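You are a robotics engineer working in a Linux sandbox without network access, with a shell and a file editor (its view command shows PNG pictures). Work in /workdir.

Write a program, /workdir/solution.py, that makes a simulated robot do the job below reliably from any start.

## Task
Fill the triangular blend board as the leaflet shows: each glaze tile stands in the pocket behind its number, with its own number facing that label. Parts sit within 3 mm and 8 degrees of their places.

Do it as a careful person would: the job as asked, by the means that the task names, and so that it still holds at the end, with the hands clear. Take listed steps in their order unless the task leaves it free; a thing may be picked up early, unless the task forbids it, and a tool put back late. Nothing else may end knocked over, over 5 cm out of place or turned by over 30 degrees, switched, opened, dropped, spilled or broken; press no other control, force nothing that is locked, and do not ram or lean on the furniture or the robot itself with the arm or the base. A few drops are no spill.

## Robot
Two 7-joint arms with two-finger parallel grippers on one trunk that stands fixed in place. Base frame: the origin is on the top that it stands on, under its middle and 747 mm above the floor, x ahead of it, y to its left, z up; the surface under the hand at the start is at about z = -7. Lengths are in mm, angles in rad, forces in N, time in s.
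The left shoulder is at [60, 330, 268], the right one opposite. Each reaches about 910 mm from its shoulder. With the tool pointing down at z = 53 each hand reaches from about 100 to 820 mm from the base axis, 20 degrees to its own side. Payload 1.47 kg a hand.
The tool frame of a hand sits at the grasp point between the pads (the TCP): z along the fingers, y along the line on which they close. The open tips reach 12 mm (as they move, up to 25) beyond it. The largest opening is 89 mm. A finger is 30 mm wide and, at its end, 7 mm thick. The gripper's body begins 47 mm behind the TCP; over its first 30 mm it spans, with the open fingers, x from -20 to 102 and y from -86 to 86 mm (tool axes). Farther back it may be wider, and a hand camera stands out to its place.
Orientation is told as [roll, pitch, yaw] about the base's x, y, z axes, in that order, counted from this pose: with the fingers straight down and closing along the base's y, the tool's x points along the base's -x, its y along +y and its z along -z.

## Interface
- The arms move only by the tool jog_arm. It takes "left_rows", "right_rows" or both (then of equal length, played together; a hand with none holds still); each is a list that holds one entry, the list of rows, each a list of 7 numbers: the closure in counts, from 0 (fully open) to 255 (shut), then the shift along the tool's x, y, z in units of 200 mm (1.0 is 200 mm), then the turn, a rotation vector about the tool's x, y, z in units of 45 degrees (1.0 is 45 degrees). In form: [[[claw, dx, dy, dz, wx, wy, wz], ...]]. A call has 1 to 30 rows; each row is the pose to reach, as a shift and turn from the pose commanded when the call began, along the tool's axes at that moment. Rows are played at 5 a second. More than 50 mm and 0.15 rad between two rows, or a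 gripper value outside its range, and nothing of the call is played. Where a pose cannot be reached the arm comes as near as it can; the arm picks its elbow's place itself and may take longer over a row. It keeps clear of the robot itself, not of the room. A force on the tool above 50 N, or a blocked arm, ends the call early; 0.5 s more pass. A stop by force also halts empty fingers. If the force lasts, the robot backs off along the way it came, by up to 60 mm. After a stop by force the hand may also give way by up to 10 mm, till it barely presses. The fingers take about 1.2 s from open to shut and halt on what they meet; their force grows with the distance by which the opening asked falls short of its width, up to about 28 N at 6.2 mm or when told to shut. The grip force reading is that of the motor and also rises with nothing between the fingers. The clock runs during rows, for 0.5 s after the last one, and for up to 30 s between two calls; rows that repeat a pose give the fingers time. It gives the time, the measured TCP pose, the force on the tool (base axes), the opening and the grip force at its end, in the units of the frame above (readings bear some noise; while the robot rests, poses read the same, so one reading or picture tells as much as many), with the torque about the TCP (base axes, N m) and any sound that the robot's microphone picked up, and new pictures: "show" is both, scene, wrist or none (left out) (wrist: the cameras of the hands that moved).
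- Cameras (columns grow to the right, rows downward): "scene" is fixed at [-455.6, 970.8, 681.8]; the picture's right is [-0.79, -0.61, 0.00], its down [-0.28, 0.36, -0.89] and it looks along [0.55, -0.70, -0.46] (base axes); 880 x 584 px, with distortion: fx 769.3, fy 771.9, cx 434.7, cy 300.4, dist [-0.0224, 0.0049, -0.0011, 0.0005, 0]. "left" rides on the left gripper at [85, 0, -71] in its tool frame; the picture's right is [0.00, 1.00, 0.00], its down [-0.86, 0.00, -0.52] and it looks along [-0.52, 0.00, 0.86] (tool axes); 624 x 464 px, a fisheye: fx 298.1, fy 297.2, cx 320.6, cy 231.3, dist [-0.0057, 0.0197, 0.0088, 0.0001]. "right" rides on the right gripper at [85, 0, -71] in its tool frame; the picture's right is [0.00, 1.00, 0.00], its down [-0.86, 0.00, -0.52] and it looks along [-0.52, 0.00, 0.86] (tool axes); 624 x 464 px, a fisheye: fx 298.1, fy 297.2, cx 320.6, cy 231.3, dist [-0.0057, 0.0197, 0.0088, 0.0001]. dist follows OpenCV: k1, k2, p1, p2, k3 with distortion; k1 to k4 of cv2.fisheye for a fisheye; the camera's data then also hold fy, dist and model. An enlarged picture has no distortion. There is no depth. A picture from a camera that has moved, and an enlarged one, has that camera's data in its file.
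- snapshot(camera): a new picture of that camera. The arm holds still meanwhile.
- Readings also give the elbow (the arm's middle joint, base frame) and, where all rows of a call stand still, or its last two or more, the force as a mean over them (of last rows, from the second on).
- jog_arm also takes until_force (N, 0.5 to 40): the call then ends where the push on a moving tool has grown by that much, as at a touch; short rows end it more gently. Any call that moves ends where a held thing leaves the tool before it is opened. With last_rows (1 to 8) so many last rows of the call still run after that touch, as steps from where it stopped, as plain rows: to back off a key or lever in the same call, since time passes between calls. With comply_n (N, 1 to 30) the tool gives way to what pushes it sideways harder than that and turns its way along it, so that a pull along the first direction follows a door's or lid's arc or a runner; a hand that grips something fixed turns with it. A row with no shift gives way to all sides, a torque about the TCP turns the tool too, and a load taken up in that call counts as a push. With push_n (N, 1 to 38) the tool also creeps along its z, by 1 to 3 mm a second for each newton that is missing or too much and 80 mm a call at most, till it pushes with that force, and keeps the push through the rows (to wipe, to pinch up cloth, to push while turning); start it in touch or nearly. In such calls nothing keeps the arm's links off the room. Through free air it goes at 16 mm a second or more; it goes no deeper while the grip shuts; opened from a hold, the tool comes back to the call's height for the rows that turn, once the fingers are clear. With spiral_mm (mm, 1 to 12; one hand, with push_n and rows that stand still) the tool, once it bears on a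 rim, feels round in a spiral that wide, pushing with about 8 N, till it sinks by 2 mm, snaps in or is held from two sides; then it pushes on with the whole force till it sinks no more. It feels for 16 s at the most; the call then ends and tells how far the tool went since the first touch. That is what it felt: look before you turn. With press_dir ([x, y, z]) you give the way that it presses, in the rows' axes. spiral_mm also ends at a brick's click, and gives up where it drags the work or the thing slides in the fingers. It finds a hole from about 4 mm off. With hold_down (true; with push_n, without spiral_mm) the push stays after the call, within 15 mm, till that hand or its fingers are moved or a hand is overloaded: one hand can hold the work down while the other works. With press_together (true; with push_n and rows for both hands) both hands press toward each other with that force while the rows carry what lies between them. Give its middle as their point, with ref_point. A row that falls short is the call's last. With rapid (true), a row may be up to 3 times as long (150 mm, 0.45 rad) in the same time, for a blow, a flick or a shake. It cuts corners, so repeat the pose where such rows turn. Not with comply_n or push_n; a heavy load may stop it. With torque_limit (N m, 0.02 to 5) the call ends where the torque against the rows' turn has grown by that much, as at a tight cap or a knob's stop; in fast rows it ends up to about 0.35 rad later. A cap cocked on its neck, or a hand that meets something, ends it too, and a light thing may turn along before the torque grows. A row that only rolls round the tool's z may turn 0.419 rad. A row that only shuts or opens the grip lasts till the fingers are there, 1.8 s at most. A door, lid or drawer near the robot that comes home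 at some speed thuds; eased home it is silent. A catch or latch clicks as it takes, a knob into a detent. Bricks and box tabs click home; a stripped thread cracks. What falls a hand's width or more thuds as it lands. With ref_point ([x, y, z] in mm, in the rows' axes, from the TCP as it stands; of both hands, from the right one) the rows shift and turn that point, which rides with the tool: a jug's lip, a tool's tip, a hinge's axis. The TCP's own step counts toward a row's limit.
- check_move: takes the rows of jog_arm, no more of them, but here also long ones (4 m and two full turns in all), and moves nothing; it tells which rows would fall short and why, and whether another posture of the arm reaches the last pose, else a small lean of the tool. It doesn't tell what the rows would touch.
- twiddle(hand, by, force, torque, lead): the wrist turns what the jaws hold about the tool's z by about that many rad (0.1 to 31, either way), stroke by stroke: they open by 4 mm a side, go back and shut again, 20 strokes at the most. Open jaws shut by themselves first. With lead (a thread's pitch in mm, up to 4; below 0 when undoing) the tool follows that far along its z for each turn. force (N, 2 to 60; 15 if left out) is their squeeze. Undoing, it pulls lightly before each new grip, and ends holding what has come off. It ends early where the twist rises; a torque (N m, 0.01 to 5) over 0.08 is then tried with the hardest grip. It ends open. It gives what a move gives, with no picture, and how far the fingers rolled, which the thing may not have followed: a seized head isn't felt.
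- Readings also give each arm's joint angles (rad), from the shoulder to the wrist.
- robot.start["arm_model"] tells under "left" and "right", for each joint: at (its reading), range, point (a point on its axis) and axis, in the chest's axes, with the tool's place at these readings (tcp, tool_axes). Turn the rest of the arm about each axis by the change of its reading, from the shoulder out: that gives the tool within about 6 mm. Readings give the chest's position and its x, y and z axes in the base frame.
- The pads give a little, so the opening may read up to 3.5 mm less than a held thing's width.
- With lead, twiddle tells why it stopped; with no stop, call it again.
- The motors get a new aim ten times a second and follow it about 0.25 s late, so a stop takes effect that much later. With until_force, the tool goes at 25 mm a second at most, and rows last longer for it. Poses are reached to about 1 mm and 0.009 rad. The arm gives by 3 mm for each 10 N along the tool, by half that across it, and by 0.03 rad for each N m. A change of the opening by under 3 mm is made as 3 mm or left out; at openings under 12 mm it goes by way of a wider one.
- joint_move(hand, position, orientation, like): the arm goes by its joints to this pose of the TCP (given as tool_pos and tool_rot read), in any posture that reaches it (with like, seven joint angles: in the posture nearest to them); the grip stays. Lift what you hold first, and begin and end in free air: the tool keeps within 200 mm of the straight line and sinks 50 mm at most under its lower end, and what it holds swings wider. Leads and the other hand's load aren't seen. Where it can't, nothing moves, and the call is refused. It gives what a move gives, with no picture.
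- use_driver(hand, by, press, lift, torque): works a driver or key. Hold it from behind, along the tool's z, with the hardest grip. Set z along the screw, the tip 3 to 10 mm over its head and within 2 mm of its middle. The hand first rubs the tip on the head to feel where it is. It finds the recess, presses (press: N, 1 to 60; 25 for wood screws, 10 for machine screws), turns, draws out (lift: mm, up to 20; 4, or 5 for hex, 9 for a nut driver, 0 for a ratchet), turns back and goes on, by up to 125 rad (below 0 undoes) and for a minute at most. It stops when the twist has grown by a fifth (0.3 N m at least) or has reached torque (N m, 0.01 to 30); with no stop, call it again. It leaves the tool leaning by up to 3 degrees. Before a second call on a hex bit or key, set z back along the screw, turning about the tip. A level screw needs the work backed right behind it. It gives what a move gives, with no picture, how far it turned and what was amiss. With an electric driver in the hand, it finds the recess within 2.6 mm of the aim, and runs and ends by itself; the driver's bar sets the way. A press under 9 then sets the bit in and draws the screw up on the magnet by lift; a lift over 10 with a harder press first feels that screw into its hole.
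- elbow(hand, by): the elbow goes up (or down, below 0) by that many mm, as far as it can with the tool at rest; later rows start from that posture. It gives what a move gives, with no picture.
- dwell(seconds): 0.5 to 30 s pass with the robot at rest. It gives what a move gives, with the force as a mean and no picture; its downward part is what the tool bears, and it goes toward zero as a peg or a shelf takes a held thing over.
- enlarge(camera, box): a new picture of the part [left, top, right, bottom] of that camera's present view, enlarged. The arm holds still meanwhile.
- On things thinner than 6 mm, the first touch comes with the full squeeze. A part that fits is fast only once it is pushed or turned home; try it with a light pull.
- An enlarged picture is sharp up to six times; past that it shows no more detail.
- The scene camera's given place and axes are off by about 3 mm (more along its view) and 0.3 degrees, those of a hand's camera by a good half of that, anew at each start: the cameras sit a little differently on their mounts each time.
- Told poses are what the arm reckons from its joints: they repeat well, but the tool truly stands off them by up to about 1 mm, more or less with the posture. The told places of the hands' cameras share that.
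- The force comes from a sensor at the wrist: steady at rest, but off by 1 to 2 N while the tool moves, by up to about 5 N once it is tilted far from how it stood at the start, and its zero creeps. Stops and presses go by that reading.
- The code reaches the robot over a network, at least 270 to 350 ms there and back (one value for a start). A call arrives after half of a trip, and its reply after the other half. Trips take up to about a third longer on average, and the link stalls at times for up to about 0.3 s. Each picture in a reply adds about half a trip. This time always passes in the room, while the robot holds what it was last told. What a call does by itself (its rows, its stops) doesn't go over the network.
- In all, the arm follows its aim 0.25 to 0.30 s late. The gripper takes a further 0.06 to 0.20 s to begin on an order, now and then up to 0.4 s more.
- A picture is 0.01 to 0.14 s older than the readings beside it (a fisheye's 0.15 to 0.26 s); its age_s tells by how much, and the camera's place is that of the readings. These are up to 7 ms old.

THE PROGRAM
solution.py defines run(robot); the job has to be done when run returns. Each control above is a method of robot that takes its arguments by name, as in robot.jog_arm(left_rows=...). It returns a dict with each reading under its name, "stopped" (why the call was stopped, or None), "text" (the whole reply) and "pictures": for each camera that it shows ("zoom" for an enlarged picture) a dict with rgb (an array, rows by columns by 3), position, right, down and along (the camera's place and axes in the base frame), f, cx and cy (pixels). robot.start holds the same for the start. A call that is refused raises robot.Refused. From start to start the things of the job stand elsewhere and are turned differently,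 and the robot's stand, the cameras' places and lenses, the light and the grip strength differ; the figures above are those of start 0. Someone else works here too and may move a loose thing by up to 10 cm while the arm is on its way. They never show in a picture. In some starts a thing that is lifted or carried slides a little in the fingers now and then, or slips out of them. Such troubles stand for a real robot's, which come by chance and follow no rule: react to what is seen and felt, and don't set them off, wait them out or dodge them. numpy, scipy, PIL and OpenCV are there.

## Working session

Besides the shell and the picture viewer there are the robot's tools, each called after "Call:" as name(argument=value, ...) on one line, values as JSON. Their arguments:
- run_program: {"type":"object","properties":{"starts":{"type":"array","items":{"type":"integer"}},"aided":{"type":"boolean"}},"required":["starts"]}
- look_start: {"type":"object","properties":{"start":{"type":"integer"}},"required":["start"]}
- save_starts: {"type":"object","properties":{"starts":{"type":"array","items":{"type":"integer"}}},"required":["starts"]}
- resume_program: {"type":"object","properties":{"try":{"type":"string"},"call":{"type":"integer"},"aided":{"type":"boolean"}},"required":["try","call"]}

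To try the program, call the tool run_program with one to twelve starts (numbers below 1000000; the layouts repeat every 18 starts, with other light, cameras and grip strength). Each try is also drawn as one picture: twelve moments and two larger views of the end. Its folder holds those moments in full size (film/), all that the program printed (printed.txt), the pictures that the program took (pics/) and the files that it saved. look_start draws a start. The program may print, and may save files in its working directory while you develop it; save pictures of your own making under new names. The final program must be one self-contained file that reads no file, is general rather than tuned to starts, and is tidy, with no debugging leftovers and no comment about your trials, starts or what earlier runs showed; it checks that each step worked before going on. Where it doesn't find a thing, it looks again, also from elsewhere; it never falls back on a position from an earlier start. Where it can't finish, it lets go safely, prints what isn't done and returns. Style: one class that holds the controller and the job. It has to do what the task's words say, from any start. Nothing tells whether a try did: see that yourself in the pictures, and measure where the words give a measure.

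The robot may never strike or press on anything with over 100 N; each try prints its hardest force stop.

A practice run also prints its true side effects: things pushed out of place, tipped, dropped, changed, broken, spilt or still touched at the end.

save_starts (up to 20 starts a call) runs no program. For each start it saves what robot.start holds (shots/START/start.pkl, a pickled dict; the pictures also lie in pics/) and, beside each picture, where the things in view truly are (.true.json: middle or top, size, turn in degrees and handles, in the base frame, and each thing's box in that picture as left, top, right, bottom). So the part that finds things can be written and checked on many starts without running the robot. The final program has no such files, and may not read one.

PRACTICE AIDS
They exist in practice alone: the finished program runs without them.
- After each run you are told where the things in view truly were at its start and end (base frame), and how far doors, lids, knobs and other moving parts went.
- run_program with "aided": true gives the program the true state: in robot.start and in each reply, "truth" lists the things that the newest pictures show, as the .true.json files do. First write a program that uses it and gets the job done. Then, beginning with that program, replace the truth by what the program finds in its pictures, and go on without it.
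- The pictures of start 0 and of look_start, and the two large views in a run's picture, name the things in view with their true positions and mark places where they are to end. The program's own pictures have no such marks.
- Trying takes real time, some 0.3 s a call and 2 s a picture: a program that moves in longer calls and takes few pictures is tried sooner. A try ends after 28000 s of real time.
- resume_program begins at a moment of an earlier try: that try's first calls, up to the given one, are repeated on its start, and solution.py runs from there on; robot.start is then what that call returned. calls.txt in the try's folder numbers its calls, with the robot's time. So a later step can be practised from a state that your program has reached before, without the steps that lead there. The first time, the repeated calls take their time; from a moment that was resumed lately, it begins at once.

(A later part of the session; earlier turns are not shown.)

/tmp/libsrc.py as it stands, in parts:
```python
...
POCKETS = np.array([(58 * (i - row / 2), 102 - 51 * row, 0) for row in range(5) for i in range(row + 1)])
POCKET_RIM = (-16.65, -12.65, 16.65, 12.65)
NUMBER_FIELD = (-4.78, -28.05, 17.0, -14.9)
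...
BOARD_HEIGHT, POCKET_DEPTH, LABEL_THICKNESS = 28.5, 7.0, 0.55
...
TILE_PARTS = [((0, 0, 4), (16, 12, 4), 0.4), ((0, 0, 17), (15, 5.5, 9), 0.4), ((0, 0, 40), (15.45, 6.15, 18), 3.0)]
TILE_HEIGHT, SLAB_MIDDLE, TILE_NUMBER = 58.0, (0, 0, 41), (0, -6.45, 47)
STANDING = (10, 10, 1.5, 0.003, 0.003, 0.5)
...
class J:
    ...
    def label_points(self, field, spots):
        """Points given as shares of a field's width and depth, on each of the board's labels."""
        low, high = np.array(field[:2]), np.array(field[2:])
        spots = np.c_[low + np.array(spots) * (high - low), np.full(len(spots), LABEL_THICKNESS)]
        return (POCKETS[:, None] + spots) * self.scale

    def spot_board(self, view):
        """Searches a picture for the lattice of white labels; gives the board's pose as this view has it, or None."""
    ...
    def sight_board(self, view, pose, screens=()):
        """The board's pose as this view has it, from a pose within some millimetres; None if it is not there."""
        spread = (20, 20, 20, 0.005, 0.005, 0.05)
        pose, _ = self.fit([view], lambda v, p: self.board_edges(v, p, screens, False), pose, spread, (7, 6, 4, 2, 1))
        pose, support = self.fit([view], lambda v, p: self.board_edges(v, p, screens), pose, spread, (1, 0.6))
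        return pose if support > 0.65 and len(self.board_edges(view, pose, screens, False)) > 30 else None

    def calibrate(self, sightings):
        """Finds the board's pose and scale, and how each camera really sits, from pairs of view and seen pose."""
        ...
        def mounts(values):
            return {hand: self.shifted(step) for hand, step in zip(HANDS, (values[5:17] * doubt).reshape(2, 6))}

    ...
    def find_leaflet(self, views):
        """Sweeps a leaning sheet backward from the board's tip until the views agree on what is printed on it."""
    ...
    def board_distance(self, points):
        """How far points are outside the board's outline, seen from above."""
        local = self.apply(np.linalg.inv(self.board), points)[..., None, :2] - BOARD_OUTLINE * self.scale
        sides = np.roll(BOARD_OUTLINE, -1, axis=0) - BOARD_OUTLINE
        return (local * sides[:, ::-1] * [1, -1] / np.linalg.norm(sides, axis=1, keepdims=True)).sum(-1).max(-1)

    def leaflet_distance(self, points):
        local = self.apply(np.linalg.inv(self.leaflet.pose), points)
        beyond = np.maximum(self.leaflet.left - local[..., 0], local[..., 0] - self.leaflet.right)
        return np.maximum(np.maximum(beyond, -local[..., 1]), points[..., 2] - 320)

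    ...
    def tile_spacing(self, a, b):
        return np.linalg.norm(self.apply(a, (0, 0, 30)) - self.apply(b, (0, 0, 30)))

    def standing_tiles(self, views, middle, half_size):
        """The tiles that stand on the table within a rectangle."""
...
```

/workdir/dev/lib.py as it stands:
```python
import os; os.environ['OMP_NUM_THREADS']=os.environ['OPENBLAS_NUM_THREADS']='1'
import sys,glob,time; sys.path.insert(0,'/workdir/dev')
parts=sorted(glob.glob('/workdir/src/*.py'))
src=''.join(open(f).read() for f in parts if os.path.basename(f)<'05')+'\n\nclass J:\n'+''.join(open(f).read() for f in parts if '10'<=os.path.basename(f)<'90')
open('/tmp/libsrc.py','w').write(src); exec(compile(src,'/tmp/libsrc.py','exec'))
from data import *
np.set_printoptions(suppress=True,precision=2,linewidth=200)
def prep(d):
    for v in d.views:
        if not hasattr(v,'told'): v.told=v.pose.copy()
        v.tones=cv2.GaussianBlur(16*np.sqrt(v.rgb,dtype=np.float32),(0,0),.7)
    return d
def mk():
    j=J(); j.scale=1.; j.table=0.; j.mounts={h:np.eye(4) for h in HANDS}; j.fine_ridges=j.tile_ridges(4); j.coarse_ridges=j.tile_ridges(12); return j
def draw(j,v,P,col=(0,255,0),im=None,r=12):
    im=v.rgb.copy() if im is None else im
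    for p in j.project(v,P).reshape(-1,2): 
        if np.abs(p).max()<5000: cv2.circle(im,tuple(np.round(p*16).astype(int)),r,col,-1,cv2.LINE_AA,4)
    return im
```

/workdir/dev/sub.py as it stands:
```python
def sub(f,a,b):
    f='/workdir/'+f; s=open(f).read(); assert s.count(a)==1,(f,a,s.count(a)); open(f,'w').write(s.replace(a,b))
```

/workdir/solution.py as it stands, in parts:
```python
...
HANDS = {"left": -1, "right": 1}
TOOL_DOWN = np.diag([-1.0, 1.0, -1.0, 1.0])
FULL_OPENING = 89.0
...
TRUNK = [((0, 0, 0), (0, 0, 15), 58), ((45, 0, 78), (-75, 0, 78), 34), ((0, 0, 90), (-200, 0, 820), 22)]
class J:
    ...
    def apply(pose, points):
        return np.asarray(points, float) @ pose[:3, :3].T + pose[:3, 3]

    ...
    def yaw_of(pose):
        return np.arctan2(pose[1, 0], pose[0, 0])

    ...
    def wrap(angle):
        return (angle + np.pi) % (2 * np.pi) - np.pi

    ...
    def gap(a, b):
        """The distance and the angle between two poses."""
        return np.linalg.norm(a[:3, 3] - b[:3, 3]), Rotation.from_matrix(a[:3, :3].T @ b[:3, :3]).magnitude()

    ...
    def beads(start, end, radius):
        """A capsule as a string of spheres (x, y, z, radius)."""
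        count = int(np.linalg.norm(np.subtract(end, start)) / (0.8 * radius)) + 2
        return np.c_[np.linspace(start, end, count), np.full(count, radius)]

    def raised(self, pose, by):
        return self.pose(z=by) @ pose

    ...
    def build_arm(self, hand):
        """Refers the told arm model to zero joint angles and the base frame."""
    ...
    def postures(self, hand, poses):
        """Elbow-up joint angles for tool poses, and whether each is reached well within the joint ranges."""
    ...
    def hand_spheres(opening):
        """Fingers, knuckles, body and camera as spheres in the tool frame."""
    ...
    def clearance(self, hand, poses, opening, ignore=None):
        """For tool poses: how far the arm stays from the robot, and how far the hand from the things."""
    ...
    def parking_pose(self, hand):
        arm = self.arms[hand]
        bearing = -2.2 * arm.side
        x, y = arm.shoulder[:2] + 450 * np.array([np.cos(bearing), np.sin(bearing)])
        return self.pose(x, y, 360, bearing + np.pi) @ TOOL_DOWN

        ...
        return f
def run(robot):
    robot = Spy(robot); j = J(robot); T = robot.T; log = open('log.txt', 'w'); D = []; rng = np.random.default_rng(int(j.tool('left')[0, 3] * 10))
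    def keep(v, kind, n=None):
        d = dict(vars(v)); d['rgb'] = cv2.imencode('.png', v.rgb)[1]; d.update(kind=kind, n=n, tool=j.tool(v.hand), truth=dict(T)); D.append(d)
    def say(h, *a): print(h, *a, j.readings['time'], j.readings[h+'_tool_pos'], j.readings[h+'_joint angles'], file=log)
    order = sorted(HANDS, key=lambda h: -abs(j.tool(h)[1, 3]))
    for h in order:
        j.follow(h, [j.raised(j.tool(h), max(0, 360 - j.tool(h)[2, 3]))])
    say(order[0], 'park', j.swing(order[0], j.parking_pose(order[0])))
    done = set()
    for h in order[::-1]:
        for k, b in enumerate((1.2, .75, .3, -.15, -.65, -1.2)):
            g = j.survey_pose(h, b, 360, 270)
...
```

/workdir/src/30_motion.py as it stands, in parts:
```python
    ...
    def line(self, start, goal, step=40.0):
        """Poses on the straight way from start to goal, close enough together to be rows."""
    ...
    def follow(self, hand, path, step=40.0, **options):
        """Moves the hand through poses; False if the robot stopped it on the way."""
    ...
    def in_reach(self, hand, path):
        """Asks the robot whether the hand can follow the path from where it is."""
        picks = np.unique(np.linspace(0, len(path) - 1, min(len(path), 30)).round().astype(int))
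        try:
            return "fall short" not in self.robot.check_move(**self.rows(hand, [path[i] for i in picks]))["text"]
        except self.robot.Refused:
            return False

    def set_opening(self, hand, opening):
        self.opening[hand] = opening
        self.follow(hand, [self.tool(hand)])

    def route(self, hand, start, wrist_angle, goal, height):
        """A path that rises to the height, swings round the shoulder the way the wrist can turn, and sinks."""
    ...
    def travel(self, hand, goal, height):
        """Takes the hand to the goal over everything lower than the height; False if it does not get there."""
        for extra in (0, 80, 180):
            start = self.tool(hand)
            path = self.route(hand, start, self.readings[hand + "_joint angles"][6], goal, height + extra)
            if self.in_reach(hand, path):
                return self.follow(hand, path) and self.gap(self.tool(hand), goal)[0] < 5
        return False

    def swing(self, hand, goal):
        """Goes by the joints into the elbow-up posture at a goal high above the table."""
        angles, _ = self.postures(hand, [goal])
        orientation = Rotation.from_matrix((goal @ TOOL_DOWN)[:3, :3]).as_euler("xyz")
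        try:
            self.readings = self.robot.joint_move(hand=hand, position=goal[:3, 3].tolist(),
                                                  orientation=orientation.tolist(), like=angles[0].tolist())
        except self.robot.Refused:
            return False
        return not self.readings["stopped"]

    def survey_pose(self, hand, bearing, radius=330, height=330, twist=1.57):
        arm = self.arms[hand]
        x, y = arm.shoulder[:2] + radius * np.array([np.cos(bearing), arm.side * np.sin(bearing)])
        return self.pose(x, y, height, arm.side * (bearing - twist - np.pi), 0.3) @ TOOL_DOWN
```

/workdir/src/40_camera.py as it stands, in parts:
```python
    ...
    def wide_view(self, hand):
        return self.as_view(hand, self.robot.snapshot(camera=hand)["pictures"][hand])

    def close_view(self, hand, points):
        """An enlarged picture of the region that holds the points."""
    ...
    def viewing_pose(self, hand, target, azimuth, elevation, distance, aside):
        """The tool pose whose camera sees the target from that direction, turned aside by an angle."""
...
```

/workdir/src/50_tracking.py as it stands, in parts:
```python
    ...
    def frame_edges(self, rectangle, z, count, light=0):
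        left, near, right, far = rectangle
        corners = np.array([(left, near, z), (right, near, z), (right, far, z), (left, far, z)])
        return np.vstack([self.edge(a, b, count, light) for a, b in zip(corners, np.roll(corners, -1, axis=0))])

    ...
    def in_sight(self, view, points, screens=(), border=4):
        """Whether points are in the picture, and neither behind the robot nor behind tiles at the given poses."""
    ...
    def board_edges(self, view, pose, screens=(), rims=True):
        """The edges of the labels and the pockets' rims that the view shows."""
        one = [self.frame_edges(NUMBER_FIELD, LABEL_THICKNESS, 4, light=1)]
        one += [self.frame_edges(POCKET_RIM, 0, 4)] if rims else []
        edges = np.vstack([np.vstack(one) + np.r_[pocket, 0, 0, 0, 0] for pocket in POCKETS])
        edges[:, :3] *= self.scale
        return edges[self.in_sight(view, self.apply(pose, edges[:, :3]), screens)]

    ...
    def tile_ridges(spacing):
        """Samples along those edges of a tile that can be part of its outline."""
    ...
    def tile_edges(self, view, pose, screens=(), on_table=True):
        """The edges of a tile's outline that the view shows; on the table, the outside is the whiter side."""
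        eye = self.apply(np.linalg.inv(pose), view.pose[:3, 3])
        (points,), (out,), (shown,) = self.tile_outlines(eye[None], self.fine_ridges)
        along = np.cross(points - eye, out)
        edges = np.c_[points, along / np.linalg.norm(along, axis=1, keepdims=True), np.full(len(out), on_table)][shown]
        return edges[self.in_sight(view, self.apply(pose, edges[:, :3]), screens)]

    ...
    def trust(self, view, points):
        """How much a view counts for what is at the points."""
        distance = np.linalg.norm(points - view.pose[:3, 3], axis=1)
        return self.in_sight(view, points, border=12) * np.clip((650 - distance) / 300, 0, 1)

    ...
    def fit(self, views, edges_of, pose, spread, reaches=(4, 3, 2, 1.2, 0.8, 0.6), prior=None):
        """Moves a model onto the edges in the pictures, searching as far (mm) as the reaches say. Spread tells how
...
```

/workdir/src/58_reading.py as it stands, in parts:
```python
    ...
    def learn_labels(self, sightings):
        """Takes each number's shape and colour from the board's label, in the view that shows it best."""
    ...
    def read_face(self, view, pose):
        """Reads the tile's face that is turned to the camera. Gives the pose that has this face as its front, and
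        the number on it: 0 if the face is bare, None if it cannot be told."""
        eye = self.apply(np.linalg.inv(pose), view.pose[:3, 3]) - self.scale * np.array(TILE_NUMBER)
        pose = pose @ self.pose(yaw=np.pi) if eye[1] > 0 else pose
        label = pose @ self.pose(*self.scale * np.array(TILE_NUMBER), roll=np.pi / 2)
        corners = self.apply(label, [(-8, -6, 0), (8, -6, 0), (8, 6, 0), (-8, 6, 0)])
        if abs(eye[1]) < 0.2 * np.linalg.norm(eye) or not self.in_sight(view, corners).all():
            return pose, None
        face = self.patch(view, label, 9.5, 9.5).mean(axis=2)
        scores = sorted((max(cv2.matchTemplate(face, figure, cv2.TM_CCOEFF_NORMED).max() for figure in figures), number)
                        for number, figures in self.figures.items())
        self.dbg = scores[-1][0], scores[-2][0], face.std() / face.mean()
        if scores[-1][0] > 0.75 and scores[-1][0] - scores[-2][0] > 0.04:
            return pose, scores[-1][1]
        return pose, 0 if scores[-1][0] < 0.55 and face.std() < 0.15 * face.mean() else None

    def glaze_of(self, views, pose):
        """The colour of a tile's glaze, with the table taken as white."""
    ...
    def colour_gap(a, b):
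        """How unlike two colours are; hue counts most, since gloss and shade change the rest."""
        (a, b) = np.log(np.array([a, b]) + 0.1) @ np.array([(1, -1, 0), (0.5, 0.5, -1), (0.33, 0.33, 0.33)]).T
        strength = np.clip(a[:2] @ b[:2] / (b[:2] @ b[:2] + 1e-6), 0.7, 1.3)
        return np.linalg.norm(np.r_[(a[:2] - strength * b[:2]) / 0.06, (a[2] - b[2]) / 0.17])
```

```bash
cd /workdir && python3 - <<'E'
import sys; sys.path.insert(0,'/workdir/dev')
from sub import sub
sub('src/58_reading.py','''        self.dbg = scores[-1][0], scores[-2][0], face.std() / face.mean()
''','''        self.dbg = scores[-1][0], scores[-2][0], 0
''')
sub('src/58_reading.py','''0 if scores[-1][0] < 0.55 and face.std() < 0.15 * face.mean() else None''','''0 if scores[-1][0] < 0.6 else None''')
sub('src/50_tracking.py','''        one = [self.frame_edges(NUMBER_FIELD, LABEL_THICKNESS, 4, light=1)]
        one += [self.frame_edges(POCKET_RIM, 0, 4)] if rims else []
        edges = np.vstack([np.vstack(one) + np.r_[pocket, 0, 0, 0, 0] for pocket in POCKETS])
''','''        label, rim = self.frame_edges(NUMBER_FIELD, LABEL_THICKNESS, 4, light=1), self.frame_edges(POCKET_RIM, 0, 5)
        edges = np.vstack([(np.vstack([label, rim]) if rims and number not in self.seated else label)
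                           + np.r_[pocket, 0, 0, 0, 0] for number, pocket in enumerate(POCKETS, start=1)])
''')
sub('src/50_tracking.py','the labels and the pockets\' rims','the labels and the empty pockets\' rims')
sub('dev/lib.py',"j.scale=1.;","j.scale=1.; j.seated={};")
sub('src/30_motion.py','''        for extra in (0, 80, 180):
            start = self.tool(hand)
            path = self.route(hand, start, self.readings[hand + "_joint angles"][6], goal, height + extra)
            if self.in_reach(hand, path):
                return self.follow(hand, path) and self.gap(self.tool(hand), goal)[0] < 5
        return False
''','''        for extra in (0, 80, 180):
            start = self.tool(hand)
            path = self.route(hand, start, self.readings[hand + "_joint angles"][6], goal, height + extra)
            if self.leaflet is not None:
                spheres = self.hand_spheres(self.opening[hand])
                room = [(self.leaflet_distance(self.apply(pose, spheres[:, :3])) - spheres[:, 3]).min() for pose in path]
                if min(room) < min(12, room[0] - 2, room[-1] - 2):
                    continue
            if self.in_reach(hand, path):
                return self.follow(hand, path) and self.gap(self.tool(hand), goal)[0] < 5
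        return False

    def rise(self, hand, height):
        """Lifts the hand straight up to the height, or as far as the arm lets it."""
        start = self.tool(hand)
        for share in (1, 0.6, 0.3):
            goal = self.raised(start, share * (height - start[2, 3]))
            if height - start[2, 3] < 3 or self.in_reach(hand, self.line(start, goal)):
                return height - start[2, 3] < 3 or self.follow(hand, [goal])
        return False

    def raise_elbow(self, hand):
        """Brings the arm back to the elbow-up posture that the plans assume."""
        if abs(self.readings[hand + "_joint angles"][2]) > 0.3:
            try:
                self.readings = self.robot.elbow(hand=hand, by=200)
            except self.robot.Refused:
                pass

    def park(self, hand):
        self.rise(hand, self.safe_height())
        self.travel(hand, self.survey_pose(hand, -0.1, 330, 360), self.safe_height())
        if not self.swing(hand, self.parking_pose(hand)):
            raise self.GiveUp(f"the {hand} arm cannot be moved out of the way")

    def use(self, hand):
        """Lets this hand work, with the other one parked."""
        if self.working != hand:
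            if self.working:
                self.park(self.working)
            self.working = hand
            self.swing(hand, self.survey_pose(hand, 0.2, 330, 360))

    def safe_height(self):
        """The tool height at which a held tile passes over the tiles on the board."""
        return self.table + (BOARD_HEIGHT + 2 * TILE_HEIGHT) * self.scale + 8
''')
s=open('src/40_camera.py').read()
s+='''    def look_at(self, hand, points, angles, screens=()):
        """Takes the hand to the first of the viewing angles that it can take and that shows all the points."""
        poses = np.array([self.viewing_pose(hand, np.mean(points, axis=0), *each) for each in angles])
        lens, tries = self.lenses[hand], 0
        for group in np.array_split(poses, 1 + len(poses) // 40):
            robot, things = self.clearance(hand, group, self.opening[hand])
            for pose in group[(robot > 15) & (things > 25)]:
                view = Record(**{**vars(lens), "pose": pose @ lens.pose, "tool": pose, "opening": self.opening[hand]})
                if self.in_sight(view, points, screens, border=20).all():
                    self.use(hand)
                    if self.travel(hand, pose, self.safe_height()):
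                        return True
                    tries += 1
                    if tries == 3:
                        return False
        return False

'''
open('src/40_camera.py','w').write(s)
E
cat > src/11_init.py <<'E'
E
rm src/11_init.py
cat > src/09_init.py <<'E'
    """The controller of both arms, and the job."""

    class GiveUp(Exception):
        """The job cannot go on."""

    def __init__(self, robot):
        self.robot, self.readings = robot, robot.start
        self.arms = {hand: self.build_arm(hand) for hand in HANDS}
        self.trunk = np.vstack([self.beads(*capsule) for capsule in TRUNK])
        self.parking_angles = {hand: self.postures(hand, [self.parking_pose(hand)])[0][0] for hand in HANDS}
        self.opening = {hand: FULL_OPENING for hand in HANDS}
        self.mounts = {hand: np.eye(4) for hand in HANDS}
        self.lenses = {hand: self.as_view(hand, robot.start["pictures"][hand]) for hand in HANDS}
        for lens in self.lenses.values():
            lens.pose = np.linalg.inv(lens.tool) @ lens.pose
        self.fine_ridges, self.coarse_ridges = self.tile_ridges(4), self.tile_ridges(12)
        self.working = None
        self.scale, self.table, self.board, self.leaflet = 1.0, 0.0, None, None
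        self.figures, self.glazes = {}, {}
        self.loose, self.seated = [], {}

E
cat > src/70_planning.py <<'E'
    # ---------------------------------------------------------------- planning

    def pocket(self, number, board=None):
        """The pose of a tile that stands in its pocket."""
        x, y, _ = self.scale * POCKETS[number - 1]
        return (self.board if board is None else board) @ self.pose(x, y, -self.scale * POCKET_DEPTH)

    def tile_poses(self, ignore=None):
        return [tile.pose for tile in [*self.loose, *self.seated.values()] if tile is not ignore]

    def distance_to_things(self, points, ignore=None):
        """How far points are from the table, the board, the leaflet and the tiles."""
        over_board = np.maximum(self.board_distance(points), points[..., 2] - self.board[2, 3])
        distance = np.minimum(np.minimum(points[..., 2] - self.table, over_board), self.leaflet_distance(points))
        low = points[..., 2] < self.table + 220
        for pose in self.tile_poses(ignore):
            local = self.apply(np.linalg.inv(pose), points[low]) / self.scale
            for middle, half in (((0, 0, 4), (16, 12, 4)), ((0, 0, 30), (16, 6.5, 30))):
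                outside = np.linalg.norm(np.maximum(np.abs(local - middle) - half, 0), axis=-1)
                distance[low] = np.minimum(distance[low], self.scale * outside)
        return distance

    def grips(self, pose, leans, edgewise):
        """Ways to take a tile at this pose by its faces or edges, each with the tool's pose in the tile's frame."""
        found = []
        for axis, sign, lean in itertools.product((1, 0) if edgewise else (1,), (1, -1), leans):
            closing = sign * pose[:3, axis]
            if abs(closing[2]) < 0.5:
                tool = self.pose(yaw=np.arctan2(-closing[0], closing[1]), roll=np.arcsin(closing[2]))
                tool = tool @ self.pose(pitch=lean) @ TOOL_DOWN
                tool[:3, 3] = self.apply(pose, (0, 0, 44 * self.scale)) - 8 * tool[:3, 2]
                width = 2 * TILE_PARTS[2][1][axis] * self.scale
                found.append(Record(name=(axis, sign, lean), tool=np.linalg.inv(pose) @ tool, lean=lean, width=width,
                                    opening=width + 20))
        return found

    def margins(self, hand, poses, opening, ignore):
        """How much room is to spare at tool poses and above them; below zero there is too little."""
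        poses = np.asarray(poses)
        robot, things = self.clearance(hand, np.vstack([poses, self.raised(poses, 50)]), opening, ignore)
        return np.minimum(robot - 4, 2 * (things - 3)).reshape(2, -1).min(axis=0)

    def direct_plans(self, tile, pose, number):
        """The pairs of hand and grip that take the tile from this pose into its pocket, best first."""
        grips, plans = self.grips(pose, (0.0, 0.15, -0.15, 0.3, -0.3, 0.45, -0.45), False), []
        for hand in HANDS:
            ends = [end @ grip.tool for end in (pose, self.pocket(number)) for grip in grips]
            margins = self.margins(hand, ends, grips[0].opening, tile).reshape(2, -1).min(axis=0)
            plans += [(min(margin, 25) - 30 * abs(grip.lean) + 4 * (hand == self.working) - grip.name[1], hand, grip)
                      for grip, margin in zip(grips, margins) if margin > 4 and (hand, grip.name) not in tile.failed]
        return [plan[1:] for plan in sorted(plans, key=lambda plan: -plan[0])]

    def free_spots(self, tile):
        """Places on the table with room for a tile and the fingers, the handiest first."""
        x, y = np.meshgrid(np.arange(150, 481, 30.0), np.arange(-510, 511, 30.0))
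        spots = np.dstack([x, y, np.full_like(x, self.table)]).reshape(-1, 3)
        room = np.minimum(self.board_distance(spots) + 15, self.leaflet_distance(spots) - 30)
        for pose in self.tile_poses(tile):
            room = np.minimum(room, np.linalg.norm(spots - self.apply(pose, (0, 0, 30)) * [1, 1, 0], axis=1) - 15)
        reach = [np.hypot(*(spots - arm.shoulder)[:, :2].T) for arm in self.arms.values()]
        merit = np.minimum(room, 70) - 0.1 * np.abs(np.subtract(reach, 380)).sum(axis=0)
        chosen = []
        for spot in spots[np.argsort(-merit)][np.sort(-merit) < 1e9][(room > 45)[np.argsort(-merit)]]:
            if all(np.linalg.norm(spot - other) > 80 for other in chosen):
                chosen.append(spot)
        return chosen

    def resting_place(self, hand, tile, grip, number):
        """Where the hand, with this grip, can stand the tile so that it is easy to go on from; or None."""
        yaws = self.yaw_of(self.board) + np.pi / 6 * np.array([0, 1, -1, 2, -2, 3, -3, 4, -4, 5, -5, 6])
        poses = np.array([self.pose(*spot, yaw) for spot in self.free_spots(tile) for yaw in yaws]).reshape(-1, 4, 4)
        if len(poses):
            poses = poses[self.margins(hand, poses @ grip.tool, grip.opening, tile) > 10]
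        fresh = Record(**{**vars(tile), "failed": set()})
        return next((pose for pose in poses[:40] if self.direct_plans(tile, pose, number)),
                    poses[0] if len(poses) else None)

    def relay_plans(self, tile):
        """The pairs of hand and grip that can lift the tile at all, best first."""
        grips, plans = self.grips(tile.pose, np.round(np.arange(-1.05, 1.1, 0.15), 2), True), []
        for hand, width in itertools.product(HANDS, {grip.width for grip in grips}):
            alike = [grip for grip in grips if grip.width == width]
            margins = self.margins(hand, [tile.pose @ grip.tool for grip in alike], alike[0].opening, tile)
            plans += [(min(margin, 20) - 8 * abs(grip.lean) + 4 * grip.name[0], hand, grip)
                      for grip, margin in zip(alike, margins) if margin > -15 and (hand, grip.name) not in tile.failed]
        return [plan[1:] for plan in sorted(plans, key=lambda plan: -plan[0])]

E
cat > src/80_job.py <<'E'
    # ---------------------------------------------------------------- keeping track of things

    def survey(self, hand):
        """Wide views of the table all round the hand's shoulder."""
        self.use(hand)
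        views = []
        for bearing in (1.2, 0.75, 0.3, -0.15, -0.65, -1.1):
            if self.travel(hand, self.survey_pose(hand, bearing, 360, 270), 200):
                views.append(self.wide_view(hand))
        return views

    def study_board(self, hand):
        """Close views of the board from different sides, each with the board's pose in it."""
        corners = self.apply(self.board, self.label_points(NUMBER_FIELD, [(-0.8, -0.3), (1.2, -0.3), (0.2, 3.3)]))
        corners, sightings = corners.reshape(-1, 3), []
        for side, points, distance in ((0, corners, 330), (1.5, corners[9:27], 220), (-1.5, corners[9:27], 220)):
            azimuth = self.yaw_of(self.board) - np.pi / 2 + side
            angles = [(azimuth + turn, elevation, distance + more, aside) for more in (0, 60)
                      for turn in (0, 0.4, -0.4) for elevation in (1.15, 1.3) for aside in (0, 0.5, -0.5)]
            if self.look_at(hand, points, angles):
                view = self.close_view(hand, points)
                sightings.append((view, self.sight_board(view, self.board)))
        return [each for each in sightings if each[1] is not None]

    def first_look(self):
        """Finds the board, the leaflet and the tiles, and calibrates the cameras on the board."""
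        hands = sorted(HANDS, key=lambda hand: abs(self.tool(hand)[1, 3]))
        for hand in hands[::-1]:
            self.rise(hand, 360)
        if not self.swing(hands[1], self.parking_pose(hands[1])):
            self.park(hands[1])
        views = [view for hand in hands for view in self.survey(hand)]
        sightings = [each for each in ((view, self.spot_board(view)) for view in views) if each[1] is not None]
        if len(sightings) < 2:
            raise self.GiveUp("the board was not found")
        self.calibrate(sightings)
        self.leaflet = self.find_leaflet(views)
        sightings += [each for hand in hands[::-1] for each in self.study_board(hand)]
        self.learn_labels(sightings)
        self.calibrate(sightings)
        for view in views:
            view.pose = view.told @ self.mounts[view.hand]
        self.update_tiles(views, (310, 0), (330, 700))

    def update_tiles(self, views, middle, half_size):
        """Brings the list of loose tiles up to date with what the views show of a rectangle of the table."""
        found, kept = self.standing_tiles(views, middle, half_size), []
        for tile in self.loose:
            match = next((each for each in found if self.tile_spacing(each[0], tile.pose) < 12), None)
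            centre = self.apply(tile.pose, [(0, 0, 5), (0, 0, 50)])
            watched = (np.abs(tile.pose[:2, 3] - middle) < np.subtract(half_size, 12)).all() and any(
                self.trust(view, centre).min() > 0.6 and self.in_sight(view, centre, self.tile_poses(tile), 40).all()
                for view in views)
            if match is not None:
                found = [each for each in found if each is not match]
                if match[1] > tile.support + 0.1:
                    tile.pose, tile.support = self.turned_like(match[0], tile.pose), match[1]
            if match is not None or not watched:
                kept.append(tile)
        self.loose = kept + [Record(pose=self.turned_like(pose, self.board), support=support, number=None, failed=set(),
                                    glaze=self.glaze_of(views, pose)) for pose, support in found]

    def turned_like(self, pose, other):
        """The tile's pose, or the same with front and back swapped, whichever is more like the other pose."""
        return pose @ self.pose(yaw=np.pi * (np.trace(pose[:3, :2].T @ other[:3, :2]) < 0))

    def likeliest(self, number):
        """The loose tile that was read as this number, else the one that its colour speaks for; or None."""
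        known = {tile.number: tile for tile in self.loose}
        if number in known:
            return known[number]
        tiles = [tile for tile in self.loose if tile.number is None]
        numbers = [each for each in self.glazes if each not in known and each not in self.seated]
        if not tiles:
            return None
        costs = np.array([[min(self.colour_gap(tile.glaze, self.glazes[each]), 12) + 25 * max(0, 0.8 - tile.support)
                           for each in numbers] for tile in tiles])
        chosen = dict(zip(*linear_sum_assignment(costs.T)))
        return tiles[chosen.get(numbers.index(number), costs[:, numbers.index(number)].argmin())]

    def inspect(self, tile, number):
        """Looks closely at a tile, from both sides if need be, to read it. False if it is not there any more."""
        for _ in range(3):
            plans = self.direct_plans(tile, tile.pose, number) or self.relay_plans(tile)
            hands = sorted(HANDS, key=lambda hand: not plans or hand != plans[0][0])
            points = self.apply(tile.pose, self.scale * np.array([(-9, -7, 41), (9, -7, 41), (0, -7, 54), (0, -12, 8)]))
            front = self.yaw_of(tile.pose) - np.pi / 2
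            angles = [(front + turn, elevation, distance, aside) for distance in (190, 270) for aside in (0, 0.5, -0.5)
                      for turn in (0.5, -0.5, 0, 0.9, -0.9) for elevation in (0.95, 1.1)]
            hand = next((hand for hand in hands if self.look_at(hand, points, angles, self.tile_poses(tile))), None)
            if hand is None:
                return True
            self.update_tiles([self.wide_view(hand)], tile.pose[:2, 3], (140, 140))
            if not any(tile is each for each in self.loose):
                return False
            view = self.close_view(hand, self.apply(tile.pose, 45 * np.vstack([np.eye(3), -np.eye(3)]) + (0, 0, 30)))
            found = self.standing_tiles([view], tile.pose[:2, 3], (14, 14))
            if not found or found[0][1] < 0.55:
                self.loose = [each for each in self.loose if each is not tile]
                return False
            pose, tile.support = self.fit([view], self.tile_edges, found[0][0], STANDING, (1.5, 1, 0.6))
            pose, reading = self.read_face(view, pose)
            tile.pose = pose if reading else pose @ self.pose(yaw=np.pi)
            if reading:
                for other in self.loose:
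                    other.number = None if other.number == reading else other.number
                tile.number = reading
                break
        return True

    # ---------------------------------------------------------------- handling

    def holding(self, hand, grip):
        return grip.width - 5 < self.readings[hand + "_gripper_width"] < grip.width + 2.5

    def pick(self, hand, tile, grip):
        """Takes the tile and lifts it. False if it had moved, could not be reached or is not in the fingers."""
        self.use(hand)
        self.opening[hand] = grip.opening
        tile.failed.add((hand, grip.name))
        if not self.travel(hand, self.raised(tile.pose @ grip.tool, 48), self.safe_height()):
            return False
        self.raise_elbow(hand)
        if not self.in_reach(hand, self.line(self.tool(hand), tile.pose @ grip.tool, 10)):
            return False
        tile.failed.clear() if False else tile.failed.discard((hand, grip.name))
        view = self.close_view(hand, self.apply(tile.pose, 40 * np.vstack([np.eye(3), -np.eye(3)]) + (0, 0, 30)))
        pose, support = self.fit([view], self.tile_edges, tile.pose, (3, 3, 1.5, 0.003, 0.003, 0.05))
        self.note("pregrasp", support, (np.linalg.inv(tile.pose) @ pose)[:3, 3])
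        if support < 0.55:
            return False
        tile.pose = self.pose(*pose[:3, 3], self.yaw_of(pose))
        goal = tile.pose @ grip.tool
        self.follow(hand, [self.raised(goal, 40)])
        if self.follow(hand, [goal], step=10, until_force=6):
            if self.gap(self.tool(hand), goal)[0] > 0.6:
                self.follow(hand, [goal])
            self.set_opening(hand, 0)
            if self.holding(hand, grip):
                self.held = np.linalg.inv(self.tool(hand)) @ tile.pose
                self.note("grasp", self.readings[hand + "_gripper_width"], self.readings[hand + "_ft_force"],
                          (self.held @ grip.tool)[:3, 3])
                self.held = np.linalg.inv(grip.tool)
                self.loose = [each for each in self.loose if each is not tile]
                return self.rise(hand, self.safe_height()) and self.holding(hand, grip)
            self.set_opening(hand, grip.opening)
        self.rise(hand, self.safe_height())
        return False

    def let_go(self, hand, grip):
        self.set_opening(hand, grip.opening)
        self.rise(hand, self.tool(hand)[2, 3] + 55)

    def put_down(self, hand, tile, grip, number):
        """Stands the held tile on a free spot of the table."""
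        pose = self.resting_place(hand, tile, grip, number)
        if pose is None:
            pose = tile.pose
        goal = pose @ np.linalg.inv(self.held)
        self.travel(hand, self.raised(goal, 15), self.safe_height())
        self.follow(hand, [self.raised(goal, -8)], step=3, until_force=3)
        tile.pose = self.tool(hand) @ self.held
        tile.pose, tile.failed = self.pose(*tile.pose[:2, 3], self.table, self.yaw_of(tile.pose)), set()
        self.loose.append(tile)
        self.let_go(hand, grip)

    def aim(self, hand, number):
        """Sees the held tile and its pocket in one picture; gives the tool pose that puts the one into the other."""
        pocket, tile = self.pocket(number), self.tool(hand) @ self.held
        around = self.scale * np.array([(50, 0, 7), (-50, 0, 7), (0, 40, 7), (0, -80, 7)])
        view = self.close_view(hand, np.vstack([self.apply(pocket, around), self.apply(tile, [(0, 0, 0), (0, 0, 62)])]))
        tile, support = self.fit([view], lambda v, p: self.tile_edges(v, p, on_table=False), tile,
                                 (2, 2, 1, 0.004, 0.01, 0.004), (3, 2, 1.2, 0.8, 0.6))
        board = self.sight_board(view, self.board, self.tile_poses() + [tile])
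        self.note("aim", support, (np.linalg.inv(self.tool(hand) @ self.held) @ tile)[:3, 3],
                  None if board is None else (np.linalg.inv(self.board) @ board)[:3, 3])
        if board is None or support < 0.4:
            return None
        board = self.pose(*self.pocket(number, board)[:3, 3], self.yaw_of(board))
        tile[:3, :3] = (self.tool(hand) @ self.held)[:3, :3]
        return board @ np.linalg.inv(tile) @ self.tool(hand)

    def seat(self, hand, tile, grip, number):
        """Carries the held tile to its pocket and stands it in."""
        goal = self.pocket(number) @ np.linalg.inv(self.held)
        if not self.travel(hand, self.raised(goal, 66 * self.scale + 4), self.safe_height()):
            return False
        self.raise_elbow(hand)
        goal = self.aim(hand, number)
        depth = POCKET_DEPTH * self.scale
        for _ in range(4):
            if goal is None or not self.follow(hand, [self.raised(goal, depth + 7)], step=20):
                return False
            goal = self.aim(hand, number)
            if goal is None:
                return False
            for _ in range(3):
                self.follow(hand, [self.raised(goal, depth + 3)])
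                error = (np.linalg.inv(goal @ self.held) @ self.tool(hand) @ self.held)[:3, 3]
                if np.hypot(*error[:2]) < 0.2:
                    break
            self.follow(hand, [self.raised(goal, -5)], step=2, until_force=4)
            end = (np.linalg.inv(goal @ self.held) @ self.tool(hand) @ self.held)[:3, 3]
            self.note("down", error, end, self.readings[hand + "_ft_force"], self.readings["stopped"])
            if end[2] < depth / 2:
                tile.pose, self.seated[number] = self.pocket(number), tile
                self.let_go(hand, grip)
                return True
        return False

    def fill(self, number):
        """Gets the tile with this number into its pocket."""
        for _ in range(12):
            tile = self.likeliest(number)
            if tile is None:
                return False
            if not self.inspect(tile, number) or tile.number not in (number, None):
                self.note("not it", tile.number)
                continue
            plans = self.direct_plans(tile, tile.pose, number) if tile.number else []
            direct, plans = bool(plans), plans or self.relay_plans(tile)
            if not plans:
                return False
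            hand, grip = plans[0]
            self.note("plan", number, tile.number, direct, hand, grip.name, tile.pose[:3, 3])
            if not self.pick(hand, tile, grip):
                self.note("pick failed", self.readings["stopped"])
                continue
            if direct and self.seat(hand, tile, grip, number):
                return True
            if self.holding(hand, grip):
                self.put_down(hand, tile, grip, number)
        return False

    def run(self):
        self.first_look()
        for number in range(1, 16):
            if not self.fill(number):
                print("not done:", number)
        self.park(self.working)
E
cat > dev/wrap.py <<'E'


import json, pickle, time, traceback
NAMES = "one two three four five six seven eight nine ten eleven twelve thirteen fourteen fifteen".split()
np.set_printoptions(suppress=True, precision=2, linewidth=200)
class Spy:
    def __init__(s, r):
        s.r = r; s.start = r.start; s.Refused = r.Refused; s.T = {}; s.n = 0; s.job = None; s.take(r.start)
    def take(s, r):
        for t in r.get('truth') or []: s.T[t['name']] = t
    def __getattr__(s, n):
        def f(**k):
            s.n += 1
            r = getattr(s.r, n)(**k)
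            if r.get('pictures'): s.take(r)
            if r.get('stopped') and 'until_force' not in k or (r.get('stopped') and 'touch' not in r['stopped'] and 'grown' not in r['stopped']): s.job.note('STOP', n, r['stopped'])
            if n == 'check_move' and 'fall short' in r['text']: s.job.note('SHORT', r['text'][:260].replace('\n', ' '))
            if 'sound' in r['text'].lower() or 'thud' in r['text'].lower(): s.job.note('SOUND', [l for l in r['text'].split('\n') if 'sound' in l.lower() or 'thud' in l.lower()])
            return r
        return f
class Dev(BlendBoardJob):
    def note(s, *a):
        print(f"[{s.robot.n} t{s.readings['time']:.0f}]", *[round(float(x), 2) if isinstance(x, (float, np.floating)) else x for x in a], file=s.log, flush=True)
    def as_view(s, hand, picture):
        v = super().as_view(hand, picture)
        if hasattr(s, 'kept'):
            import inspect as I
            d = {k: x for k, x in vars(v).items() if k != 'tones'}; d['rgb'] = cv2.imencode('.jpg', v.rgb[:, :, ::-1], [1, 97, cv2.IMWRITE_JPEG_SAMPLING_FACTOR, cv2.IMWRITE_JPEG_SAMPLING_FACTOR_444])[1]
            d.update(kind=I.stack()[2].function, call=s.robot.n, truth=dict(s.robot.T), state=pickle.dumps({k: getattr(s, k, None) for k in ('board', 'scale', 'table', 'held', 'loose', 'seated', 'leaflet', 'mounts')}))
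            s.kept.append(d); s.note('  view', len(s.kept) - 1, d['kind'], hand) if VERBOSE else None
        return v
VERBOSE = True
def run(robot):
    spy = Spy(robot); j = Dev(spy); spy.job = j; j.kept = []; j.log = open('log.txt', 'w')
    try: j.run()
    except Exception: traceback.print_exc(); traceback.print_exc(file=j.log)
    finally:
        j.note('END cpu', time.process_time(), 'seated', sorted(j.seated))
        pickle.dump(dict(views=j.kept, figures=j.figures, glazes=j.glazes, start={k: v for k, v in robot.start.items()}), open('data.pkl', 'wb'))
E
cat > dev/build.py <<'E'
import glob,os,sys,re
parts=sorted(glob.glob('/workdir/src/*.py'))
head=''.join(open(f).read() for f in parts if os.path.basename(f)<'05')
body=''.join(open(f).read() for f in parts if '05'<=os.path.basename(f)<'90')
src=head+'\n\nclass BlendBoardJob:\n'+body.rstrip()+'\n'
if len(sys.argv)>1 and sys.argv[1]=='final':
    src=re.sub(r'^ *self\.(note\(|dbg = ).*\n( +.*  #~\n)*','',src,flags=re.M)+'\n\ndef run(robot):\n    BlendBoardJob(robot).run()\n'
else:
    src+=open('/workdir/dev/wrap.py').read()+''.join(open(f).read() for f in sys.argv[1:])
open('/workdir/solution.py','w').write(src); compile(src,'solution.py','exec'); print(len(src.split('\n')),'lines')
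E
python3 dev/build.py
```

```text
1192 lines
```

Call:
run_program(starts=[0], aided=true)

```text
start 0: the program ran to its end; ended at 3310 s after 1990 calls; force stops 0; side effects: none; picture: runs/009_start0/film.png
truly, at the start (base frame, mm): number one tile middle [321.0, 283.0, 24.0], turned -89.0 degrees; number two tile middle [58.0, -190.0, 24.0], turned -64.0 degrees; number three tile middle [373.0, 230.0, 24.0], turned -72.0 degrees; number four tile middle [148.0, -166.0, 24.0], turned -55.0 degrees; number five tile middle [272.0, 361.0, 24.0], turned -67.0 degrees; number six tile middle [398.0, -157.0, 24.0], turned -109.0 degrees; number seven tile middle [240.0, 308.0, 24.0], turned 70.0 degrees; number eight tile middle [454.0, 270.0, 24.0], turned -118.0 degrees; number nine tile middle [459.0, 346.0, 23.0], turned -179.0 degrees; number ten tile middle [249.0, -212.0, 23.0], turned -75.0 degrees; number eleven tile middle [346.0, -254.0, 24.0], turned -56.0 degrees; number twelve tile middle [308.0, 458.0, 24.0], turned -92.0 degrees; number thirteen tile middle [242.0, 457.0, 24.0], turned -67.0 degrees; number fourteen tile middle [216.0, -307.0, 24.0], turned -84.0 degrees; number fifteen tile middle [336.0, -183.0, 24.0], turned -121.0 degrees; blend board middle [334.0, 49.0, 8.0], turned -96.0 degrees
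truly, at the end (base frame, mm): number one tile middle [390.0, -91.0, 24.0], turned -96.0 degrees; number two tile middle [395.0, 74.0, 47.0], turned -97.0 degrees; number three tile middle [388.0, 17.0, 50.0], turned -95.0 degrees; number four tile middle [344.0, 110.0, 47.0], turned -96.0 degrees; number five tile middle [338.0, 48.0, 47.0], turned -96.0 degrees; number six tile middle [420.0, 176.0, 24.0], turned -96.0 degrees; number seven tile middle [359.0, 239.0, 24.0], turned -96.0 degrees; number eight tile middle [454.0, 270.0, 24.0], turned -118.0 degrees; number nine tile middle [281.0, 24.0, 47.0], turned -96.0 degrees; number ten tile middle [249.0, -212.0, 23.0], turned -75.0 degrees; number eleven tile middle [149.0, 59.0, 25.0], turned -96.0 degrees; number twelve tile middle [322.0, 136.0, 54.0], turned -114.0 degrees; number thirteen tile middle [231.0, 61.0, 47.0], turned -96.0 degrees; number fourteen tile middle [359.0, -275.0, 24.0], turned -96.0 degrees; number fifteen tile middle [330.0, -185.0, 25.0], turned -96.0 degrees
not done: 1
not done: 6
not done: 7
not done: 8
not done: 10
not done: 11
not done: 12
not done: 14
not done: 15
```

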